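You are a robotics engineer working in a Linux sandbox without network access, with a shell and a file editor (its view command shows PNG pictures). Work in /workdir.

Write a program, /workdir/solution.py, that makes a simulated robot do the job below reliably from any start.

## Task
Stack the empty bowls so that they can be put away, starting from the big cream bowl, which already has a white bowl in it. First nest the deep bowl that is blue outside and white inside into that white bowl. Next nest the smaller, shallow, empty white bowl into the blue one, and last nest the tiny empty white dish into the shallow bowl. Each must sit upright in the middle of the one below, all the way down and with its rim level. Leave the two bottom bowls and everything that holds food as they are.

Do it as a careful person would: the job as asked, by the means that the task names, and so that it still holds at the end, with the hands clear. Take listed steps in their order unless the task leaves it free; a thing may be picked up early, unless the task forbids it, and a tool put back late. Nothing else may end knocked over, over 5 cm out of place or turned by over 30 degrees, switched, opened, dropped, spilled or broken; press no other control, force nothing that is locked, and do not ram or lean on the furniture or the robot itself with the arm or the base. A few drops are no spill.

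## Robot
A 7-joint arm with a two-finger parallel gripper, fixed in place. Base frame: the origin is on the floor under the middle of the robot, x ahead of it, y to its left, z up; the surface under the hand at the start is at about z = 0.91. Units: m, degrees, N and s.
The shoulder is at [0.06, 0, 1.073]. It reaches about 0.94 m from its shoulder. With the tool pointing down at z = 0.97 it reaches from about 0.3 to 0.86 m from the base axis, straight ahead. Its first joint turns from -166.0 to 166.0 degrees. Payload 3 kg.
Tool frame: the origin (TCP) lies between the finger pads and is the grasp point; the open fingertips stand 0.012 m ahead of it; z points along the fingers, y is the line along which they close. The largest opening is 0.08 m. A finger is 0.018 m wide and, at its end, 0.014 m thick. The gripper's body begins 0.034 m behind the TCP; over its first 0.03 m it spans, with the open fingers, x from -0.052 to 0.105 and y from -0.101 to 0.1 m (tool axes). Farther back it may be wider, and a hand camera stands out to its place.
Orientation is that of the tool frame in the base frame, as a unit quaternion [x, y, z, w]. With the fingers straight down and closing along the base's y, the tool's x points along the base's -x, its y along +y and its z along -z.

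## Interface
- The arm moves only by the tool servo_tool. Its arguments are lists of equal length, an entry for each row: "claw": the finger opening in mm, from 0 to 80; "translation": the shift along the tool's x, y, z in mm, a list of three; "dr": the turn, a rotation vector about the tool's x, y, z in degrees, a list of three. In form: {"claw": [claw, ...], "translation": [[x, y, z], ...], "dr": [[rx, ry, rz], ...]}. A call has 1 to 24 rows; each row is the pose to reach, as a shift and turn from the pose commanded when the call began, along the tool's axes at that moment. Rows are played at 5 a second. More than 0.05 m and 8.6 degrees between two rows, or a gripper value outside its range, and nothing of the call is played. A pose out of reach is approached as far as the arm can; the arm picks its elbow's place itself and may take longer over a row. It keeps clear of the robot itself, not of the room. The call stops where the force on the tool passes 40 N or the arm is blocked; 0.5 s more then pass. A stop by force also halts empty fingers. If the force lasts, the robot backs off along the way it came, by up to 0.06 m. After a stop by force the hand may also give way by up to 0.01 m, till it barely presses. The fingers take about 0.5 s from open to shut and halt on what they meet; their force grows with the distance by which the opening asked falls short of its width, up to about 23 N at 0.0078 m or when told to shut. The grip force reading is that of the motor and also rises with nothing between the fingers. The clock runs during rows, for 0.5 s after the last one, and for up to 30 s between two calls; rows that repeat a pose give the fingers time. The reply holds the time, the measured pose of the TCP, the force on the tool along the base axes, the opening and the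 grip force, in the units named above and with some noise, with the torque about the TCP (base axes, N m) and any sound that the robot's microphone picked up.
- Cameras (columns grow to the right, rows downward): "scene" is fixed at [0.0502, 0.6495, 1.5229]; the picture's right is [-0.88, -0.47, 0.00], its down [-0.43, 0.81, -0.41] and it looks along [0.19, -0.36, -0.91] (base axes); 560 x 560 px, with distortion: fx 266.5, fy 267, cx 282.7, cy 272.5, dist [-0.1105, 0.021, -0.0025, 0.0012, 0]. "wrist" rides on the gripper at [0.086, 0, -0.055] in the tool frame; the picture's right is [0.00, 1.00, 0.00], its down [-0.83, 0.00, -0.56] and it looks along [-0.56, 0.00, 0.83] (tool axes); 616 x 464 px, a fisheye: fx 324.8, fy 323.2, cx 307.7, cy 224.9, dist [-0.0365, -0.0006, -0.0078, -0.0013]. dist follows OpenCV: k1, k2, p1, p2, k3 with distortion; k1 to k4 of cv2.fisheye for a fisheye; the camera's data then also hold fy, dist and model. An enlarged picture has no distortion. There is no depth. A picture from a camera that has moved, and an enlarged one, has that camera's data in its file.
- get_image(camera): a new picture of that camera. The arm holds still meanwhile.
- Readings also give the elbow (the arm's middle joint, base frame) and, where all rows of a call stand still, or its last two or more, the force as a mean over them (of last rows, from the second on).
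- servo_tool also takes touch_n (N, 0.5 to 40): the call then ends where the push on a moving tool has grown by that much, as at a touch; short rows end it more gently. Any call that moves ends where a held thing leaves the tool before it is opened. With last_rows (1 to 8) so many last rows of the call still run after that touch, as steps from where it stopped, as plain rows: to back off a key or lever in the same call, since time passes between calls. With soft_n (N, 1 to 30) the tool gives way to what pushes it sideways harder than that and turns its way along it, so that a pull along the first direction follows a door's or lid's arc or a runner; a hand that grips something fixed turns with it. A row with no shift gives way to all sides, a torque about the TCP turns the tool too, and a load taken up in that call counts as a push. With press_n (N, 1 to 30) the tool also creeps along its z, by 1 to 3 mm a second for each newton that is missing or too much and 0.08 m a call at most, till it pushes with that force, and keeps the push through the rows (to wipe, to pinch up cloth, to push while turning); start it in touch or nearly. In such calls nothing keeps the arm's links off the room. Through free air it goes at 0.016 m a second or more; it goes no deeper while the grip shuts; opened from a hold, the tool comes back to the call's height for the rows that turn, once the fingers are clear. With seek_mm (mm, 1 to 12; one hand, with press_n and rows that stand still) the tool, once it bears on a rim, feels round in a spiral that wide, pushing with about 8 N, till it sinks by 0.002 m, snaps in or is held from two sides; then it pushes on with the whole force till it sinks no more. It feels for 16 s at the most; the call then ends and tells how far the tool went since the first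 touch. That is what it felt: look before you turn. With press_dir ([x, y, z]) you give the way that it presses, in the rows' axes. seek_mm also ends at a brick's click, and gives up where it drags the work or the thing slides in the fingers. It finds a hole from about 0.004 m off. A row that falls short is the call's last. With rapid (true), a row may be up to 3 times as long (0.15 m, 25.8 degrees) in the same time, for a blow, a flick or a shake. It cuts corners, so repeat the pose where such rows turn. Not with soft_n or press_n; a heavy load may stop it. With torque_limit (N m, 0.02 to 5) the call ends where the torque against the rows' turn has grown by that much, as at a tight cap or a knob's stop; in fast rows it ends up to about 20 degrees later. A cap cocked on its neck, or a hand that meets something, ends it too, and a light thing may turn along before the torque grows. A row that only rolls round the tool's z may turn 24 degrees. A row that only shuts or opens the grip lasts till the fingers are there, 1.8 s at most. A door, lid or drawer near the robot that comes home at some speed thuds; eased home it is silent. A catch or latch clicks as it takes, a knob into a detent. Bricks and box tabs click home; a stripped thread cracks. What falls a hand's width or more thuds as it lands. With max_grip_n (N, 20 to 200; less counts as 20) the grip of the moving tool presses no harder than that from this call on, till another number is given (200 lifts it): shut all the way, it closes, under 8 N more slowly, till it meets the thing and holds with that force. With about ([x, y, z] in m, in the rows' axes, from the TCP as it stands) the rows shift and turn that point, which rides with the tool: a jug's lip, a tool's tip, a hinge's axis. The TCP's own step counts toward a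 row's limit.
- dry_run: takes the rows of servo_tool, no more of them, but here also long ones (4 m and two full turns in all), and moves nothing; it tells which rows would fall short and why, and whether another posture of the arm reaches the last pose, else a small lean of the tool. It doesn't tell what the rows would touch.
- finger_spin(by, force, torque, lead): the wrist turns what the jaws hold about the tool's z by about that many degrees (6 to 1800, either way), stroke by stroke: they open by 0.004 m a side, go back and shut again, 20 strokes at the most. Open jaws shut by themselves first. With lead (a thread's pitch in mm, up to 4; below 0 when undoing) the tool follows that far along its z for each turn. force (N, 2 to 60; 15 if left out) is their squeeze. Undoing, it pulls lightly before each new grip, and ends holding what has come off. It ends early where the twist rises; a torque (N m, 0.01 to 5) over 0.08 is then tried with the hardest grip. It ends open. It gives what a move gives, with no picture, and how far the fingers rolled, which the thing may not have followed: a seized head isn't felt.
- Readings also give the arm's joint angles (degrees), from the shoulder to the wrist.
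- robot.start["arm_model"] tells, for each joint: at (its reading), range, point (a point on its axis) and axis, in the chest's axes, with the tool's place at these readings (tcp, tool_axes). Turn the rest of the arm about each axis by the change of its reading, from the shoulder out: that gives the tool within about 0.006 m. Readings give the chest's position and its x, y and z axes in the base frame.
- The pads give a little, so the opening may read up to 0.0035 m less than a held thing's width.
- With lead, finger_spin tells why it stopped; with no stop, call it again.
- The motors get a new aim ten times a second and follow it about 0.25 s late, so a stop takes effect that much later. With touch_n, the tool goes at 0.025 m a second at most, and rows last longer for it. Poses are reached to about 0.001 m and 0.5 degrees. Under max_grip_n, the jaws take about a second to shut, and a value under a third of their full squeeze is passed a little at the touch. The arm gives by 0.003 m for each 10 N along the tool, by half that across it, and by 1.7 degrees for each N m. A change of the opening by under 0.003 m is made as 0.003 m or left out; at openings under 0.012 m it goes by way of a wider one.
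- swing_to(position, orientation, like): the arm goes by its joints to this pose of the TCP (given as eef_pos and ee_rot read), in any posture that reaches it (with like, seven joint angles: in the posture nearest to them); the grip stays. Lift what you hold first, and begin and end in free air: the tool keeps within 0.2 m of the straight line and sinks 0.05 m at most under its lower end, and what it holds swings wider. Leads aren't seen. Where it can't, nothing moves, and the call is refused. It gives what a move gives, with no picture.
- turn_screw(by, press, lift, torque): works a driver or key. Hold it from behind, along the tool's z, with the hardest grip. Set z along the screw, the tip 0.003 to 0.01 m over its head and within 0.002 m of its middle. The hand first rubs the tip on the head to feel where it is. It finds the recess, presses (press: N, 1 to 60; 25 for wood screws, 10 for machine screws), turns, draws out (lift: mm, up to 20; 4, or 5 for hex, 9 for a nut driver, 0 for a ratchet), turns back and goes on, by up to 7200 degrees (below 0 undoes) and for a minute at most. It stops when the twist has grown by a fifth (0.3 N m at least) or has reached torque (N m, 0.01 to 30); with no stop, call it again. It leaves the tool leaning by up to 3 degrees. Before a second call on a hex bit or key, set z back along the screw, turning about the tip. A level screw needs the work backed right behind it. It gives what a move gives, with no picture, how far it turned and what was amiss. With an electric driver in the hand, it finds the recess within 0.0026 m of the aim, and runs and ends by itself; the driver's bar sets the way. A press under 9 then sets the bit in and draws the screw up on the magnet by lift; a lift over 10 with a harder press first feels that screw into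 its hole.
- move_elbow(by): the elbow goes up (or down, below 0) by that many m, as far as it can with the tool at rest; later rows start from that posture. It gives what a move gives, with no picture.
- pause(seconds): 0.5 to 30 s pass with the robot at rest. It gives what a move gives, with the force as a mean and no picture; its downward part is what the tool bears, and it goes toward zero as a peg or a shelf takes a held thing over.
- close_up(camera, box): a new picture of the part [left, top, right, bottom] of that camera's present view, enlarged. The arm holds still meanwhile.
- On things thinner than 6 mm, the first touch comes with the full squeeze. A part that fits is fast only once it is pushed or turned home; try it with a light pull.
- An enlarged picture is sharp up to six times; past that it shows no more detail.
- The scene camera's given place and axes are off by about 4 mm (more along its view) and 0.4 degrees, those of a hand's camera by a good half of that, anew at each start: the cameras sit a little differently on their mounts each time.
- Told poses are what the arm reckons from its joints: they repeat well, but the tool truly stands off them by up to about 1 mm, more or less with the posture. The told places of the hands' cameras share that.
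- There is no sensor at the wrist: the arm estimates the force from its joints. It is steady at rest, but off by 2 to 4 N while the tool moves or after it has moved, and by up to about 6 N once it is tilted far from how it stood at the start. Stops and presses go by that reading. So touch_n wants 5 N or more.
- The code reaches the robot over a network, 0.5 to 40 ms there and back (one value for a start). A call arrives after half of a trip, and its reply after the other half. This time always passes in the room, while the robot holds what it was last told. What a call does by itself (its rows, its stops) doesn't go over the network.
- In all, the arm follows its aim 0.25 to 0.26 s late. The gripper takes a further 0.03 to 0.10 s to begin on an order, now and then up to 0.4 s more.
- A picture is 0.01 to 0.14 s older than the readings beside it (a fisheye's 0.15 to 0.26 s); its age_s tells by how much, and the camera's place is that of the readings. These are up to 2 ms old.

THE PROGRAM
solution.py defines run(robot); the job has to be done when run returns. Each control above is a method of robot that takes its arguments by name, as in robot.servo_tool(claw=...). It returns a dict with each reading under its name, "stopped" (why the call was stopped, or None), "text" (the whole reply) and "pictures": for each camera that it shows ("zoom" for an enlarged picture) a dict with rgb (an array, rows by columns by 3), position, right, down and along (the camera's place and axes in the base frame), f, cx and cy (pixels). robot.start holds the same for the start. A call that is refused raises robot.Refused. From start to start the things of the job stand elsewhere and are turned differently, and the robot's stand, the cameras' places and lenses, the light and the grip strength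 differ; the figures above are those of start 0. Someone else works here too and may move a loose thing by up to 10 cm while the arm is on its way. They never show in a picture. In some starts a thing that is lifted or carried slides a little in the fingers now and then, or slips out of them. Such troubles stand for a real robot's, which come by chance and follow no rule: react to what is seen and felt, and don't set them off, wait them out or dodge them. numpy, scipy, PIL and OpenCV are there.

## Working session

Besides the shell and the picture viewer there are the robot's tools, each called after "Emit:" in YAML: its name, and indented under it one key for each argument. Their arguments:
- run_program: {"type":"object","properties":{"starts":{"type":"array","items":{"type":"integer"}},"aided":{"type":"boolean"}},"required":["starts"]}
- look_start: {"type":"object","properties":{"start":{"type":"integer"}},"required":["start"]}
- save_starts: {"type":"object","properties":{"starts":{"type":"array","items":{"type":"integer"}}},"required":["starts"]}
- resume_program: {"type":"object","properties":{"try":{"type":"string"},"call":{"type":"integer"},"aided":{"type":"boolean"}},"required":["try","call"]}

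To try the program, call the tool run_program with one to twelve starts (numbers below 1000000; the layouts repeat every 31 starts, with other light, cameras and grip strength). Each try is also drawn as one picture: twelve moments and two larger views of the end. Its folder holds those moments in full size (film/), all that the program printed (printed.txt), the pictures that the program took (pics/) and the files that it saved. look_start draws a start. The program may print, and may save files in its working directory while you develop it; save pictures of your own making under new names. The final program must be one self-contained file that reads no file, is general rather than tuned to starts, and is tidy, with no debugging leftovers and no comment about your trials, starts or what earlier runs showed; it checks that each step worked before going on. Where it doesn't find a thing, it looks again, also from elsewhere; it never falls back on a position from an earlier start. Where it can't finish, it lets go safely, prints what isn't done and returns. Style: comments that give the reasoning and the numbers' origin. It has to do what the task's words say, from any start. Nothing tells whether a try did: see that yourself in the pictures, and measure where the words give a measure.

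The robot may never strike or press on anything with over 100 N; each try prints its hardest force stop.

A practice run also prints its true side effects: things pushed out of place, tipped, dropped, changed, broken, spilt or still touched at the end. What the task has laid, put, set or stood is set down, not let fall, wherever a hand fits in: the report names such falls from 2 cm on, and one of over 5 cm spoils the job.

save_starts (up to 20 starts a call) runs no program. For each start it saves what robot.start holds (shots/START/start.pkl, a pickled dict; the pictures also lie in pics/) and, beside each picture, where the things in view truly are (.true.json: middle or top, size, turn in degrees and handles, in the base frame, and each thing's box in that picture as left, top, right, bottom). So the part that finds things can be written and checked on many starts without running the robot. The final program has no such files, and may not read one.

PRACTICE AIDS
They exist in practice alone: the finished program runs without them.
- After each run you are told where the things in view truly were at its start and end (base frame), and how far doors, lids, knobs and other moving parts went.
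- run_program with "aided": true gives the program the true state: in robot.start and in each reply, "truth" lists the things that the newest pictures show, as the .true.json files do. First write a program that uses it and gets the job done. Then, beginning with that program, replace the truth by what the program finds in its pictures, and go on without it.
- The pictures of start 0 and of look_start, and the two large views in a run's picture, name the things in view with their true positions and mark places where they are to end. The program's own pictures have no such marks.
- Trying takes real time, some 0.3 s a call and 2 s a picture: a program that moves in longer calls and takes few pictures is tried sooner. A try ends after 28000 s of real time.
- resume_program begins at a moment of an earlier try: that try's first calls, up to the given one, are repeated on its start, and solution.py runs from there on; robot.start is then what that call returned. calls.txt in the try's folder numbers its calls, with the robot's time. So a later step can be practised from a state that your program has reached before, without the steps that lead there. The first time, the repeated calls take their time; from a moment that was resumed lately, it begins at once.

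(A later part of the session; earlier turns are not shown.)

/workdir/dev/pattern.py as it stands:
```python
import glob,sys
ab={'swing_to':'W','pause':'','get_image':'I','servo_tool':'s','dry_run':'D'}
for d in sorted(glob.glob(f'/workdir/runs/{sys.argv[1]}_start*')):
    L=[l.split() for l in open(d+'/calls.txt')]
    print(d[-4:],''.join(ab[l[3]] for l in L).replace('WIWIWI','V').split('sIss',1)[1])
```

Emit:
run_program:
  starts: [5034,5035,5036,5037,5038,5039,5040,5041,5042,5044,5048,5055]

```text
start 5034: the program ran to its end; ended at 283 s after 171 calls; force stops 0; side effects: none; picture: runs/041_start5034/film.png
truly, at the start (base frame, m): cereal bowl middle [0.025, 0.509, 0.944], turned -105.0 degrees; rice bowl top [0.311, 0.382, 0.926], turned -45.0 degrees; small white bowl middle [0.1, 0.711, 0.931], turned -45.0 degrees; rice bowl top [0.025, 0.509, 0.918], turned -105.0 degrees; sauce dish middle [0.212, 0.646, 0.923], turned -141.0 degrees; white bowl top [0.1, 0.711, 0.916], turned -45.0 degrees; peeled chestnut middle [-0.147, 0.707, 0.963], turned -159.0 degrees; peeled chestnut middle [-0.158, 0.729, 0.973], turned 136.0 degrees; peeled chestnut middle [-0.17, 0.698, 0.944], turned 141.0 degrees; peeled chestnut middle [-0.122, 0.711, 0.952], turned -143.0 degrees; spring onion piece middle [-0.378, 0.523, 0.954], turned 22.0 degrees; peeled chestnut middle [-0.14, 0.706, 0.94], turned -28.0 degrees; peeled chestnut middle [-0.125, 0.736, 0.966], turned -50.0 degrees; peeled chestnut middle [-0.181, 0.746, 0.973], turned 82.0 degrees; peeled chestnut middle [-0.19, 0.732, 0.959], turned -160.0 degrees; peeled chestnut middle [-0.164, 0.729, 0.952], turned 141.0 degrees
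truly, at the end (base frame, m): cereal bowl middle [0.308, 0.383, 0.977], turned -137.0 degrees; rice bowl top [0.311, 0.382, 0.926], turned -45.0 degrees; small white bowl middle [0.309, 0.383, 0.972], turned -84.0 degrees; rice bowl top [0.308, 0.383, 0.951], turned -137.0 degrees; sauce dish middle [0.308, 0.385, 0.969], turned -140.0 degrees; white bowl top [0.309, 0.383, 0.957], turned -84.0 degrees; lid middle [0.522, 0.327, 1.093], turned -45.0 degrees; serving bowl middle [0.311, 0.382, 0.96], turned -45.0 degrees; cereal bowl middle [0.311, 0.382, 0.952], turned -45.0 degrees; soy sauce bottle middle [0.522, 0.327, 1.004], turned -45.0 degrees; dial middle [0.615, 0.375, 0.958], turned to 0.0 degrees (shut 0.0, open 355.0); goji berry dish middle [0.364, 0.682, 0.928], turned -45.0 degrees; kitchen timer middle [0.615, 0.375, 0.927], turned -35.0 degrees
truly, parts that move: dial turns from 0 (shut) to 355 (open) degrees: 0 at the start, 0 to 0 on the way, 0 at the end; kitchen scale tare button slides from 0 (shut) to 2 (open) mm: -0 at the start, -0 to -0 on the way, -0 at the end; front right burner knob turns from 0 (shut) to 270 (open) degrees: 180 at the start, 180 to 180 on the way, 180 at the end
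Done: all three bowls are nested.

start 5035: the program ran to its end; ended at 268 s after 171 calls; force stops 0; side effects: none; picture: runs/041_start5035/film.png
truly, at the start (base frame, m): cereal bowl middle [0.044, 0.505, 0.944], turned -20.0 degrees; rice bowl top [0.311, 0.382, 0.926], turned -45.0 degrees; small white bowl middle [0.1, 0.711, 0.931], turned -45.0 degrees; rice bowl top [0.044, 0.505, 0.918], turned -20.0 degrees; sauce dish middle [0.251, 0.63, 0.923], turned -173.0 degrees; white bowl top [0.1, 0.711, 0.916], turned -45.0 degrees; lid middle [0.522, 0.327, 1.093], turned -45.0 degrees; serving bowl middle [0.311, 0.382, 0.96], turned -45.0 degrees; cereal bowl middle [0.311, 0.382, 0.952], turned -45.0 degrees; soy sauce bottle middle [0.522, 0.327, 1.004], turned -45.0 degrees; dial middle [0.615, 0.375, 0.958], turned to 0.0 degrees (shut 0.0, open 355.0); kitchen timer middle [0.615, 0.375, 0.927], turned -35.0 degrees; goji berry dish middle [0.364, 0.682, 0.928], turned -45.0 degrees
truly, at the end (base frame, m): cereal bowl middle [0.312, 0.383, 0.977], turned -54.0 degrees; rice bowl top [0.311, 0.382, 0.926], turned -45.0 degrees; small white bowl middle [0.312, 0.383, 0.972], turned -84.0 degrees; rice bowl top [0.312, 0.383, 0.951], turned -54.0 degrees; sauce dish middle [0.312, 0.384, 0.97], turned -150.0 degrees; white bowl top [0.312, 0.383, 0.957], turned -84.0 degrees; lid middle [0.522, 0.327, 1.093], turned -45.0 degrees; serving bowl middle [0.311, 0.382, 0.96], turned -45.0 degrees; cereal bowl middle [0.311, 0.382, 0.952], turned -45.0 degrees; soy sauce bottle middle [0.522, 0.327, 1.004], turned -45.0 degrees; dial middle [0.615, 0.375, 0.958], turned to 0.0 degrees (shut 0.0, open 355.0); goji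 berry dish middle [0.364, 0.682, 0.928], turned -45.0 degrees; kitchen timer middle [0.615, 0.375, 0.927], turned -35.0 degrees
truly, parts that move: dial turns from 0 (shut) to 355 (open) degrees: 0 at the start, 0 to 0 on the way, 0 at the end; kitchen scale tare button slides from 0 (shut) to 2 (open) mm: -0 at the start, -0 to -0 on the way, -0 at the end; cutlery drawer slides from 0 (shut) to 420 (open) mm: 0 at the start, 0 to 0 on the way, 0 at the end
Done: all three bowls are nested.

start 5036: the program ran to its end; ended at 276 s after 171 calls; force stops 0; side effects: none; picture: runs/041_start5036/film.png
truly, at the start (base frame, m): cereal bowl middle [0.052, 0.455, 0.944], turned 41.0 degrees; rice bowl top [0.311, 0.382, 0.926], turned -45.0 degrees; small white bowl middle [0.099, 0.711, 0.931], turned -45.0 degrees; rice bowl top [0.052, 0.455, 0.918], turned 41.0 degrees; sauce dish middle [0.203, 0.63, 0.923], turned 21.0 degrees; white bowl top [0.099, 0.711, 0.916], turned -45.0 degrees; serving bowl middle [0.311, 0.382, 0.96], turned -45.0 degrees; cereal bowl middle [0.311, 0.382, 0.952], turned -45.0 degrees; lid middle [0.522, 0.327, 1.093], turned -45.0 degrees; soy sauce bottle middle [0.522, 0.327, 1.004], turned -45.0 degrees
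truly, at the end (base frame, m): cereal bowl middle [0.31, 0.382, 0.977], turned 17.0 degrees; rice bowl top [0.311, 0.382, 0.926], turned -45.0 degrees; small white bowl middle [0.31, 0.382, 0.971], turned -85.0 degrees; rice bowl top [0.31, 0.382, 0.951], turned 17.0 degrees; sauce dish middle [0.308, 0.382, 0.969], turned 20.0 degrees; white bowl top [0.31, 0.382, 0.957], turned -85.0 degrees; lid middle [0.522, 0.327, 1.093], turned -45.0 degrees; serving bowl middle [0.311, 0.382, 0.96], turned -45.0 degrees; cereal bowl middle [0.311, 0.382, 0.952], turned -45.0 degrees; soy sauce bottle middle [0.522, 0.327, 1.004], turned -45.0 degrees; dial middle [0.615, 0.375, 0.958], turned to 0.0 degrees (shut 0.0, open 355.0); goji berry dish middle [0.364, 0.683, 0.928], turned -45.0 degrees; kitchen timer middle [0.615, 0.375, 0.927], turned -35.0 degrees
truly, parts that move: dial turns from 0 (shut) to 355 (open) degrees: 0 at the start, 0 to 0 on the way, 0 at the end; kitchen scale tare button slides from 0 (shut) to 2 (open) mm: -0 at the start, -0 to -0 on the way, -0 at the end; cutlery drawer slides from 0 (shut) to 420 (open) mm: 0 at the start, 0 to 0 on the way, 0 at the end
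Done: all three bowls are nested.

start 5037: the program ran to its end; ended at 295 s after 171 calls; force stops 0; side effects: none; picture: runs/041_start5037/film.png
truly, at the start (base frame, m): cereal bowl middle [0.082, 0.549, 0.944], turned 19.0 degrees; rice bowl top [0.382, 0.382, 0.926], turned -45.0 degrees; small white bowl middle [0.17, 0.711, 0.931], turned -45.0 degrees; rice bowl top [0.082, 0.549, 0.918], turned 19.0 degrees; sauce dish middle [0.279, 0.608, 0.923], turned -146.0 degrees; white bowl top [0.17, 0.711, 0.916], turned -45.0 degrees; serving bowl middle [0.382, 0.382, 0.96], turned -45.0 degrees; cereal bowl middle [0.382, 0.382, 0.952], turned -45.0 degrees; lid middle [0.593, 0.327, 1.093], turned -45.0 degrees; soy sauce bottle middle [0.593, 0.327, 1.004], turned -45.0 degrees; goji berry dish middle [0.435, 0.682, 0.928], turned -45.0 degrees
truly, at the end (base frame, m): cereal bowl middle [0.381, 0.381, 0.977], turned -47.0 degrees; rice bowl top [0.382, 0.382, 0.926], turned -45.0 degrees; small white bowl middle [0.381, 0.381, 0.972], turned -77.0 degrees; rice bowl top [0.381, 0.381, 0.951], turned -47.0 degrees; sauce dish middle [0.38, 0.379, 0.97], turned -47.0 degrees; white bowl top [0.381, 0.38, 0.957], turned -77.0 degrees; lid middle [0.593, 0.327, 1.093], turned -45.0 degrees; serving bowl middle [0.382, 0.382, 0.96], turned -45.0 degrees; cereal bowl middle [0.382, 0.382, 0.952], turned -45.0 degrees; soy sauce bottle middle [0.593, 0.327, 1.004], turned -45.0 degrees; dial middle [0.686, 0.375, 0.958], turned to 0.0 degrees (shut 0.0, open 355.0); goji berry dish middle [0.435, 0.682, 0.928], turned -45.0 degrees; kitchen timer middle [0.686, 0.375, 0.927], turned -35.0 degrees
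truly, parts that move: dial turns from 0 (shut) to 355 (open) degrees: 0 at the start, 0 to 0 on the way, 0 at the end
Done: all three bowls are nested.

start 5038: the program ran to its end; ended at 310 s after 193 calls; force stops 0; side effects: none; picture: runs/041_start5038/film.png
truly, at the start (base frame, m): cereal bowl middle [0.125, 0.435, 0.944], turned -136.0 degrees; rice bowl top [0.382, 0.382, 0.926], turned -45.0 degrees; small white bowl middle [0.17, 0.711, 0.931], turned -45.0 degrees; rice bowl top [0.125, 0.435, 0.918], turned -136.0 degrees; sauce dish middle [0.274, 0.602, 0.923], turned 143.0 degrees; white bowl top [0.17, 0.711, 0.916], turned -45.0 degrees; lid middle [0.593, 0.327, 1.093], turned -45.0 degrees; serving bowl middle [0.382, 0.382, 0.96], turned -45.0 degrees; cereal bowl middle [0.382, 0.382, 0.952], turned -45.0 degrees; soy sauce bottle middle [0.593, 0.327, 1.004], turned -45.0 degrees; dial middle [0.686, 0.375, 0.958], turned to 0.0 degrees (shut 0.0, open 355.0); kitchen timer middle [0.686, 0.375, 0.927], turned -35.0 degrees; goji berry dish middle [0.435, 0.682, 0.928], turned -45.0 degrees
truly, at the end (base frame, m): cereal bowl middle [0.382, 0.383, 0.977], turned 165.0 degrees; rice bowl top [0.382, 0.382, 0.926], turned -45.0 degrees; small white bowl middle [0.382, 0.383, 0.971], turned -76.0 degrees; rice bowl top [0.382, 0.383, 0.951], turned 165.0 degrees; sauce dish middle [0.381, 0.383, 0.969], turned -128.0 degrees; white bowl top [0.382, 0.383, 0.957], turned -76.0 degrees; lid middle [0.593, 0.327, 1.093], turned -45.0 degrees; serving bowl middle [0.382, 0.382, 0.96], turned -45.0 degrees; cereal bowl middle [0.382, 0.382, 0.952], turned -45.0 degrees; soy sauce bottle middle [0.593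, 0.327, 1.004], turned -45.0 degrees; dial middle [0.686, 0.375, 0.958], turned to 0.0 degrees (shut 0.0, open 355.0); goji berry dish middle [0.435, 0.682, 0.928], turned -45.0 degrees; kitchen timer middle [0.686, 0.375, 0.927], turned -35.0 degrees
truly, parts that move: dial turns from 0 (shut) to 355 (open) degrees: 0 at the start, 0 to 0 on the way, 0 at the end; front right burner knob turns from 0 (shut) to 270 (open) degrees: 180 at the start, 180 to 180 on the way, 180 at the end; cutlery drawer slides from 0 (shut) to 420 (open) mm: 0 at the start, 0 to 0 on the way, 0 at the end
Done: all three bowls are nested.

start 5039: the program ran to its end; ended at 278 s after 171 calls; force stops 0; side effects: none; picture: runs/041_start5039/film.png
truly, at the start (base frame, m): cereal bowl middle [0.075, 0.499, 0.944], turned -145.0 degrees; rice bowl top [0.311, 0.382, 0.926], turned -45.0 degrees; small white bowl middle [0.099, 0.711, 0.931], turned -45.0 degrees; rice bowl top [0.075, 0.499, 0.918], turned -145.0 degrees; sauce dish middle [0.436, 0.543, 0.923], turned -97.0 degrees; white bowl top [0.099, 0.711, 0.916], turned -45.0 degrees; serving bowl middle [0.311, 0.382, 0.96], turned -45.0 degrees; cereal bowl middle [0.311, 0.382, 0.952], turned -45.0 degrees; lid middle [0.522, 0.327, 1.093], turned -45.0 degrees; soy sauce bottle middle [0.522, 0.327, 1.004], turned -45.0 degrees
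truly, at the end (base frame, m): cereal bowl middle [0.311, 0.383, 0.977], turned 174.0 degrees; rice bowl top [0.311, 0.382, 0.926], turned -45.0 degrees; small white bowl middle [0.311, 0.383, 0.971], turned -84.0 degrees; rice bowl top [0.311, 0.383, 0.951], turned 174.0 degrees; sauce dish middle [0.311, 0.384, 0.969], turned -173.0 degrees; white bowl top [0.311, 0.383, 0.957], turned -84.0 degrees; serving bowl middle [0.311, 0.382, 0.96], turned -45.0 degrees; cereal bowl middle [0.311, 0.382, 0.952], turned -45.0 degrees; lid middle [0.522, 0.327, 1.093], turned -45.0 degrees; soy sauce bottle middle [0.522, 0.327, 1.004], turned -45.0 degrees; goji berry dish middle [0.364, 0.683, 0.928], turned -45.0 degrees; dial middle [0.615, 0.375, 0.958], turned to 0.0 degrees (shut 0.0, open 355.0); kitchen timer middle [0.615, 0.375, 0.927], turned -35.0 degrees
truly, parts that move: dial turns from 0 (shut) to 355 (open) degrees: 0 at the start, 0 to 0 on the way, 0 at the end; kitchen scale tare button slides from 0 (shut) to 2 (open) mm: -0 at the start, -0 to -0 on the way, -0 at the end
Done: all three bowls are nested.

start 5040: the program ran to its end; ended at 312 s after 194 calls; force stops 0; side effects: none; picture: runs/041_start5040/film.png
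truly, at the start (base frame, m): cereal bowl middle [0.053, 0.465, 0.944], turned 158.0 degrees; rice bowl top [0.311, 0.382, 0.926], turned -45.0 degrees; small white bowl middle [0.099, 0.711, 0.931], turned -45.0 degrees; rice bowl top [0.053, 0.465, 0.918], turned 158.0 degrees; sauce dish middle [0.189, 0.605, 0.923], turned -37.0 degrees; white bowl top [0.099, 0.711, 0.916], turned -45.0 degrees; lid middle [-0.046, 0.846, 1.163], turned -42.0 degrees; peeled chestnut middle [-0.147, 0.707, 0.963], turned -159.0 degrees; peeled chestnut middle [-0.122, 0.711, 0.952], turned -143.0 degrees; peeled chestnut middle [-0.159, 0.729, 0.973], turned 136.0 degrees; peeled chestnut middle [-0.125, 0.736, 0.966], turned -50.0 degrees; peeled chestnut middle [-0.103, 0.741, 0.962], turned -152.0 degrees; peeled chestnut middle [-0.141, 0.706, 0.94], turned -28.0 degrees; peeled chestnut middle [-0.17, 0.698, 0.944], turned 141.0 degrees; peeled chestnut middle [-0.147, 0.754, 0.973], turned -144.0 degrees; peeled chestnut middle [-0.11, 0.736, 0.944], turned 19.0 degrees
truly, at the end (base frame, m): cereal bowl middle [0.313, 0.384, 0.977], turned 136.0 degrees; rice bowl top [0.311, 0.382, 0.926], turned -45.0 degrees; small white bowl middle [0.313, 0.384, 0.971], turned -85.0 degrees; rice bowl top [0.313, 0.384, 0.951], turned 136.0 degrees; sauce dish middle [0.313, 0.383, 0.969], turned 52.0 degrees; white bowl top [0.313, 0.384, 0.957], turned -85.0 degrees; lid middle [0.522, 0.327, 1.093], turned -45.0 degrees; serving bowl middle [0.311, 0.382, 0.96], turned -45.0 degrees; cereal bowl middle [0.311, 0.382, 0.952], turned -45.0 degrees; soy sauce bottle middle [0.522, 0.327, 1.004], turned -45.0 degrees; dial middle [0.615, 0.375, 0.958], turned to 0.0 degrees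 (shut 0.0, open 355.0); goji berry dish middle [0.364, 0.683, 0.928], turned -45.0 degrees; kitchen timer middle [0.615, 0.375, 0.927], turned -35.0 degrees
truly, parts that move: dial turns from 0 (shut) to 355 (open) degrees: 0 at the start, 0 to 0 on the way, 0 at the end; kitchen scale tare button slides from 0 (shut) to 2 (open) mm: -0 at the start, -0 to -0 on the way, -0 at the end; cutlery drawer slides from 0 (shut) to 420 (open) mm: 0 at the start, 0 to 0 on the way, 0 at the end
Done: all three bowls are nested.

start 5041: the program ran to its end; ended at 309 s after 194 calls; force stops 0; side effects: none; picture: runs/041_start5041/film.png
truly, at the start (base frame, m): cereal bowl middle [0.093, 0.46, 0.944], turned 151.0 degrees; rice bowl top [0.346, 0.346, 0.926], turned -45.0 degrees; small white bowl middle [0.135, 0.675, 0.931], turned -45.0 degrees; rice bowl top [0.093, 0.46, 0.918], turned 151.0 degrees; sauce dish middle [0.255, 0.57, 0.923], turned -176.0 degrees; white bowl top [0.135, 0.675, 0.916], turned -45.0 degrees; lid middle [0.557, 0.291, 1.093], turned -45.0 degrees; soy sauce bottle middle [0.557, 0.291, 1.004], turned -45.0 degrees; serving bowl middle [0.346, 0.346, 0.96], turned -45.0 degrees; cereal bowl middle [0.346, 0.346, 0.952], turned -45.0 degrees; dial middle [0.651, 0.339, 0.958], turned to 0.0 degrees (shut 0.0, open 355.0); kitchen timer middle [0.651, 0.339, 0.927], turned -35.0 degrees
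truly, at the end (base frame, m): cereal bowl middle [0.345, 0.348, 0.977], turned 115.0 degrees; rice bowl top [0.346, 0.347, 0.926], turned -45.0 degrees; small white bowl middle [0.345, 0.348, 0.971], turned -80.0 degrees; rice bowl top [0.345, 0.348, 0.951], turned 115.0 degrees; sauce dish middle [0.345, 0.349, 0.969], turned 44.0 degrees; white bowl top [0.345, 0.348, 0.957], turned -80.0 degrees; serving bowl middle [0.346, 0.346, 0.96], turned -45.0 degrees; cereal bowl middle [0.346, 0.347, 0.952], turned -45.0 degrees; lid middle [0.557, 0.291, 1.093], turned -45.0 degrees; soy sauce bottle middle [0.557, 0.291, 1.004], turned -45.0 degrees; goji berry dish middle [0.4, 0.647, 0.928], turned -45.0 degrees; dial middle [0.651, 0.339, 0.958], turned to 0.0 degrees (shut 0.0, open 355.0); kitchen timer middle [0.651, 0.339, 0.927], turned -35.0 degrees
truly, parts that move: dial turns from 0 (shut) to 355 (open) degrees: 0 at the start, 0 to 0 on the way, 0 at the end; kitchen scale tare button slides from 0 (shut) to 2 (open) mm: -0 at the start, -0 to -0 on the way, -0 at the end; cutlery drawer slides from 0 (shut) to 420 (open) mm: 0 at the start, 0 to 0 on the way, 0 at the end
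Done: all three bowls are nested.

start 5042: the program ran to its end; ended at 290 s after 173 calls; force stops 0; side effects: none; picture: runs/041_start5042/film.png
truly, at the start (base frame, m): cereal bowl middle [0.134, 0.467, 0.944], turned -144.0 degrees; rice bowl top [0.382, 0.382, 0.926], turned -45.0 degrees; small white bowl middle [0.17, 0.711, 0.931], turned -45.0 degrees; rice bowl top [0.134, 0.467, 0.918], turned -144.0 degrees; sauce dish middle [0.3, 0.607, 0.923], turned 38.0 degrees; white bowl top [0.17, 0.711, 0.916], turned -45.0 degrees; lid middle [0.025, 0.846, 1.163], turned -42.0 degrees; serving bowl middle [0.382, 0.382, 0.96], turned -45.0 degrees; cereal bowl middle [0.382, 0.382, 0.952], turned -45.0 degrees
truly, at the end (base frame, m): cereal bowl middle [0.383, 0.383, 0.977], turned -143.0 degrees; rice bowl top [0.382, 0.382, 0.926], turned -45.0 degrees; small white bowl middle [0.383, 0.383, 0.971], turned -86.0 degrees; rice bowl top [0.383, 0.383, 0.951], turned -143.0 degrees; sauce dish middle [0.383, 0.383, 0.969], turned 139.0 degrees; white bowl top [0.383, 0.383, 0.957], turned -86.0 degrees; lid middle [0.593, 0.327, 1.093], turned -45.0 degrees; serving bowl middle [0.382, 0.382, 0.96], turned -45.0 degrees; cereal bowl middle [0.382, 0.382, 0.952], turned -45.0 degrees; soy sauce bottle middle [0.593, 0.327, 1.004], turned -45.0 degrees; dial middle [0.686, 0.375, 0.958], turned to 0.0 degrees (shut 0.0, open 355.0); goji berry dish middle [0.435, 0.682, 0.928], turned -45.0 degrees; kitchen timer middle [0.686, 0.375, 0.927], turned -35.0 degrees
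truly, parts that move: dial turns from 0 (shut) to 355 (open) degrees: 0 at the start, 0 to 0 on the way, 0 at the end; cutlery drawer slides from 0 (shut) to 420 (open) mm: 0 at the start, 0 to 0 on the way, 0 at the end
Done: all three bowls are nested.

start 5044: the program ran to its end; ended at 281 s after 173 calls; force stops 0; side effects: none; picture: runs/041_start5044/film.png
truly, at the start (base frame, m): cereal bowl middle [0.349, 0.466, 0.944], turned -173.0 degrees; rice bowl top [0.44, 0.05, 0.926], turned -90.0 degrees; small white bowl middle [0.349, 0.287, 0.931], turned 124.0 degrees; rice bowl top [0.349, 0.466, 0.918], turned -173.0 degrees; sauce dish middle [0.574, 0.244, 0.923], turned 72.0 degrees; white bowl top [0.349, 0.287, 0.916], turned 124.0 degrees; lid middle [0.516, 0.63, 1.163], turned -87.0 degrees; serving bowl middle [0.44, 0.05, 0.96], turned -90.0 degrees; cereal bowl middle [0.44, 0.05, 0.952], turned -90.0 degrees; goji berry dish middle [0.69, 0.225, 0.928], turned -90.0 degrees; star anise middle [0.641, 0.445, 0.93], turned -57.0 degrees; star anise middle [0.645, 0.428, 0.923], turned -71.0 degrees; star anise middle [0.63, 0.444, 0.921], turned -90.0 degrees; spice bowl middle [0.653, 0.45, 0.93], turned -90.0 degrees; teaspoon middle [0.573, 0.514, 0.95], turned -38.0 degrees; rock sugar lump middle [0.64, 0.472, 0.924], turned -88.0 degrees
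truly, at the end (base frame, m): cereal bowl middle [0.439, 0.049, 0.977], turned 137.0 degrees; rice bowl top [0.44, 0.05, 0.926], turned -90.0 degrees; small white bowl middle [0.439, 0.049, 0.972], turned -153.0 degrees; rice bowl top [0.439, 0.049, 0.951], turned 137.0 degrees; sauce dish middle [0.442, 0.047, 0.97], turned -46.0 degrees; white bowl top [0.439, 0.048, 0.957], turned -153.0 degrees; serving bowl middle [0.44, 0.05, 0.96], turned -90.0 degrees; cereal bowl middle [0.44, 0.05, 0.952], turned -90.0 degrees; lid middle [0.55, -0.138, 1.093], turned -90.0 degrees; soy sauce bottle middle [0.55, -0.138, 1.004], turned -90.0 degrees; goji berry dish middle [0.69, 0.225, 0.928], turned -90.0 degrees; dial middle [0.65, -0.17, 0.958], turned to 0.0 degrees (shut 0.0, open 355.0); kitchen timer middle [0.65, -0.17, 0.927], turned -80.0 degrees
truly, parts that move: dial turns from 0 (shut) to 355 (open) degrees: 0 at the start, 0 to 0 on the way, 0 at the end; kitchen scale tare button slides from 0 (shut) to 2 (open) mm: -0 at the start, -0 to -0 on the way, -0 at the end
Done: all three bowls are nested.

start 5048: the program ran to its end; ended at 279 s after 171 calls; force stops 0; side effects: none; picture: runs/041_start5048/film.png
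truly, at the start (base frame, m): cereal bowl middle [0.448, -0.018, 0.944], turned -155.0 degrees; rice bowl top [0.311, -0.311, 0.926], turned -135.0 degrees; small white bowl middle [0.64, -0.1, 0.931], turned -135.0 degrees; rice bowl top [0.448, -0.018, 0.918], turned -155.0 degrees; sauce dish middle [0.578, -0.235, 0.923], turned 47.0 degrees; white bowl top [0.64, -0.1, 0.916], turned -135.0 degrees; serving bowl middle [0.311, -0.311, 0.96], turned -135.0 degrees; cereal bowl middle [0.311, -0.311, 0.952], turned -135.0 degrees; lid middle [0.775, 0.045, 1.163], turned -132.0 degrees; goji berry dish middle [0.612, -0.364, 0.928], turned -135.0 degrees; lid middle [0.256, -0.522, 1.093], turned -135.0 degrees
truly, at the end (base frame, m): cereal bowl middle [0.31, -0.311, 0.977], turned 145.0 degrees; rice bowl top [0.311, -0.311, 0.926], turned -135.0 degrees; small white bowl middle [0.31, -0.311, 0.971], turned -176.0 degrees; rice bowl top [0.31, -0.311, 0.951], turned 145.0 degrees; sauce dish middle [0.311, -0.311, 0.969], turned 20.0 degrees; white bowl top [0.31, -0.311, 0.957], turned -176.0 degrees; lid middle [0.256, -0.522, 1.093], turned -135.0 degrees; serving bowl middle [0.311, -0.311, 0.96], turned -135.0 degrees; cereal bowl middle [0.311, -0.311, 0.952], turned -135.0 degrees; soy sauce bottle middle [0.256, -0.522, 1.004], turned -135.0 degrees; dial middle [0.304, -0.615, 0.958], turned to 0.0 degrees (shut 0.0, open 355.0); kitchen timer middle [0.304, -0.615, 0.927], turned -125.0 degrees; goji berry dish middle [0.612, -0.364, 0.928], turned -135.0 degrees
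truly, parts that move: toaster oven heat dial turns from 0 (shut) to 270 (open) degrees: 0 at the start, 0 to 0 on the way, 0 at the end; dial turns from 0 (shut) to 355 (open) degrees: 0 at the start, 0 to 0 on the way, 0 at the end; front right burner knob turns from 0 (shut) to 270 (open) degrees: 180 at the start, 180 to 180 on the way, 180 at the end
Done: all three bowls are nested.

start 5055: the program ran to its end; ended at 285 s after 171 calls; force stops 0; side effects: none; picture: runs/041_start5055/film.png
truly, at the start (base frame, m): cereal bowl middle [0.399, 0.376, 0.944], turned 81.0 degrees; rice bowl top [0.49, 0.0, 0.926], turned -90.0 degrees; small white bowl middle [0.573, 0.382, 0.931], turned -90.0 degrees; rice bowl top [0.399, 0.376, 0.918], turned 81.0 degrees; sauce dish middle [0.705, 0.068, 0.923], turned -72.0 degrees; white bowl top [0.573, 0.382, 0.916], turned -90.0 degrees; serving bowl middle [0.49, 0.0, 0.96], turned -90.0 degrees; cereal bowl middle [0.49, 0.0, 0.952], turned -90.0 degrees; lid middle [0.566, 0.58, 1.163], turned -87.0 degrees; goji berry dish middle [0.74, 0.175, 0.928], turned -90.0 degrees; lid middle [0.6, -0.188, 1.093], turned -90.0 degrees; star anise middle [0.68, 0.394, 0.921], turned -90.0 degrees; star anise middle [0.695, 0.378, 0.923], turned -71.0 degrees; star anise middle [0.691, 0.395, 0.93], turned -57.0 degrees; teaspoon middle [0.623, 0.464, 0.95], turned -38.0 degrees; peeled chestnut middle [0.452, 0.547, 0.962], turned 163.0 degrees
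truly, at the end (base frame, m): cereal bowl middle [0.489, 0.0, 0.977], turned 16.0 degrees; rice bowl top [0.49, 0.0, 0.926], turned -90.0 degrees; small white bowl middle [0.489, 0.0, 0.972], turned -136.0 degrees; rice bowl top [0.489, 0.0, 0.951], turned 16.0 degrees; sauce dish middle [0.489, 0.002, 0.969], turned 176.0 degrees; white bowl top [0.49, 0.0, 0.957], turned -136.0 degrees; serving bowl middle [0.49, 0.0, 0.96], turned -90.0 degrees; cereal bowl middle [0.49, 0.0, 0.952], turned -90.0 degrees; lid middle [0.6, -0.188, 1.093], turned -90.0 degrees; soy sauce bottle middle [0.6, -0.188, 1.004], turned -90.0 degrees; goji berry dish middle [0.74, 0.175, 0.928], turned -90.0 degrees; dial middle [0.7, -0.22, 0.958], turned to 0.0 degrees (shut 0.0, open 355.0); kitchen timer middle [0.7, -0.22, 0.927], turned -80.0 degrees
truly, parts that move: dial turns from 0 (shut) to 355 (open) degrees: 0 at the start, 0 to 0 on the way, 0 at the end; kitchen scale tare button slides from 0 (shut) to 2 (open) mm: -0 at the start, -0 to -0 on the way, -0 at the end
Done: all three bowls are nested.
```

```bash
cd /workdir && cmp solution.py old/clean_v3.py && echo same && wc -l solution.py && python dev/pattern.py 041; ls runs | grep '^041'
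```

```text
same
827 solution.py
5034 VDWsIssIsssssDsIsssssssVVDWsIssIsssssDsIssssssssVVDWsIsssIsssssDsIssssssssV
5035 VDWsIssIsssssDsIsssssssVVDWsIssIsssssDsIssssssssVVDWsIsssIsssssDsIssssssssV
5036 VDWsIssIsssssDsIsssssssVVDWsIssIsssssDsIssssssssVVDWsIsssIsssssDsIssssssssV
5037 VDWsIssIsssssDsIsssssssVVDWsIssIsssssDsIssssssssVVDWsIsssIsssssDsIssssssssV
5038 VDWsIssIsssssDsIsssssssVVDWsIssIssssVDWsIssIsssssDsIssssssssVVDWsIsssIsssssDsIssssssssV
5039 VDWsIssIsssssDsIsssssssVVDWsIssIsssssDsIssssssssVVDWsIsssIsssssDsIssssssssV
5040 VDWsIssIsssssDsIsssssssVVDWsIssIsssssDsIssssssssVVDWsIsssIssssVDWsIsssIsssssDsIssssssssV
5041 VDWsIssIsssssDsIsssssssVVDWsIssIssssVDWsIssIsssssDsIssssssssVVDWsIsssIsssssDssIssssssssV
5042 VDWsIssIsssssDsIsssssssVVDWsIssIsssssDsIssssssssVVDDDWsIsssIsssssDsIssssssssV
5044 VDWsIssIsssssDsIsssssssVVDWsIssIsssssDsIssssssssVVDDWsIsssIsssssDssIssssssssV
5048 VDWsIssIsssssDsIsssssssVVDWsIssIsssssDsIssssssssVVDWsIsssIsssssDsIssssssssV
5055 VDWsIssIsssssDsIsssssssVVDWsIssIsssssDsIssssssssVVDWsIsssIsssssDsIssssssssV
041_start5034
041_start5035
041_start5036
041_start5037
041_start5038
041_start5039
041_start5040
041_start5041
041_start5042
041_start5044
041_start5048
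041_start5055
```

```bash
cd /workdir && for d in runs/041_start5038 runs/041_start5040 runs/041_start5041; do echo "== $d"; ls $d; cat $d/printed.txt; done
```

```text
== runs/041_start5038
calls.txt
film
film.png
pics
printed.txt
solution.py
Done: all three bowls are nested.
== runs/041_start5040
calls.txt
film
film.png
pics
printed.txt
solution.py
Done: all three bowls are nested.
== runs/041_start5041
calls.txt
film
film.png
pics
printed.txt
solution.py
Done: all three bowls are nested.
```

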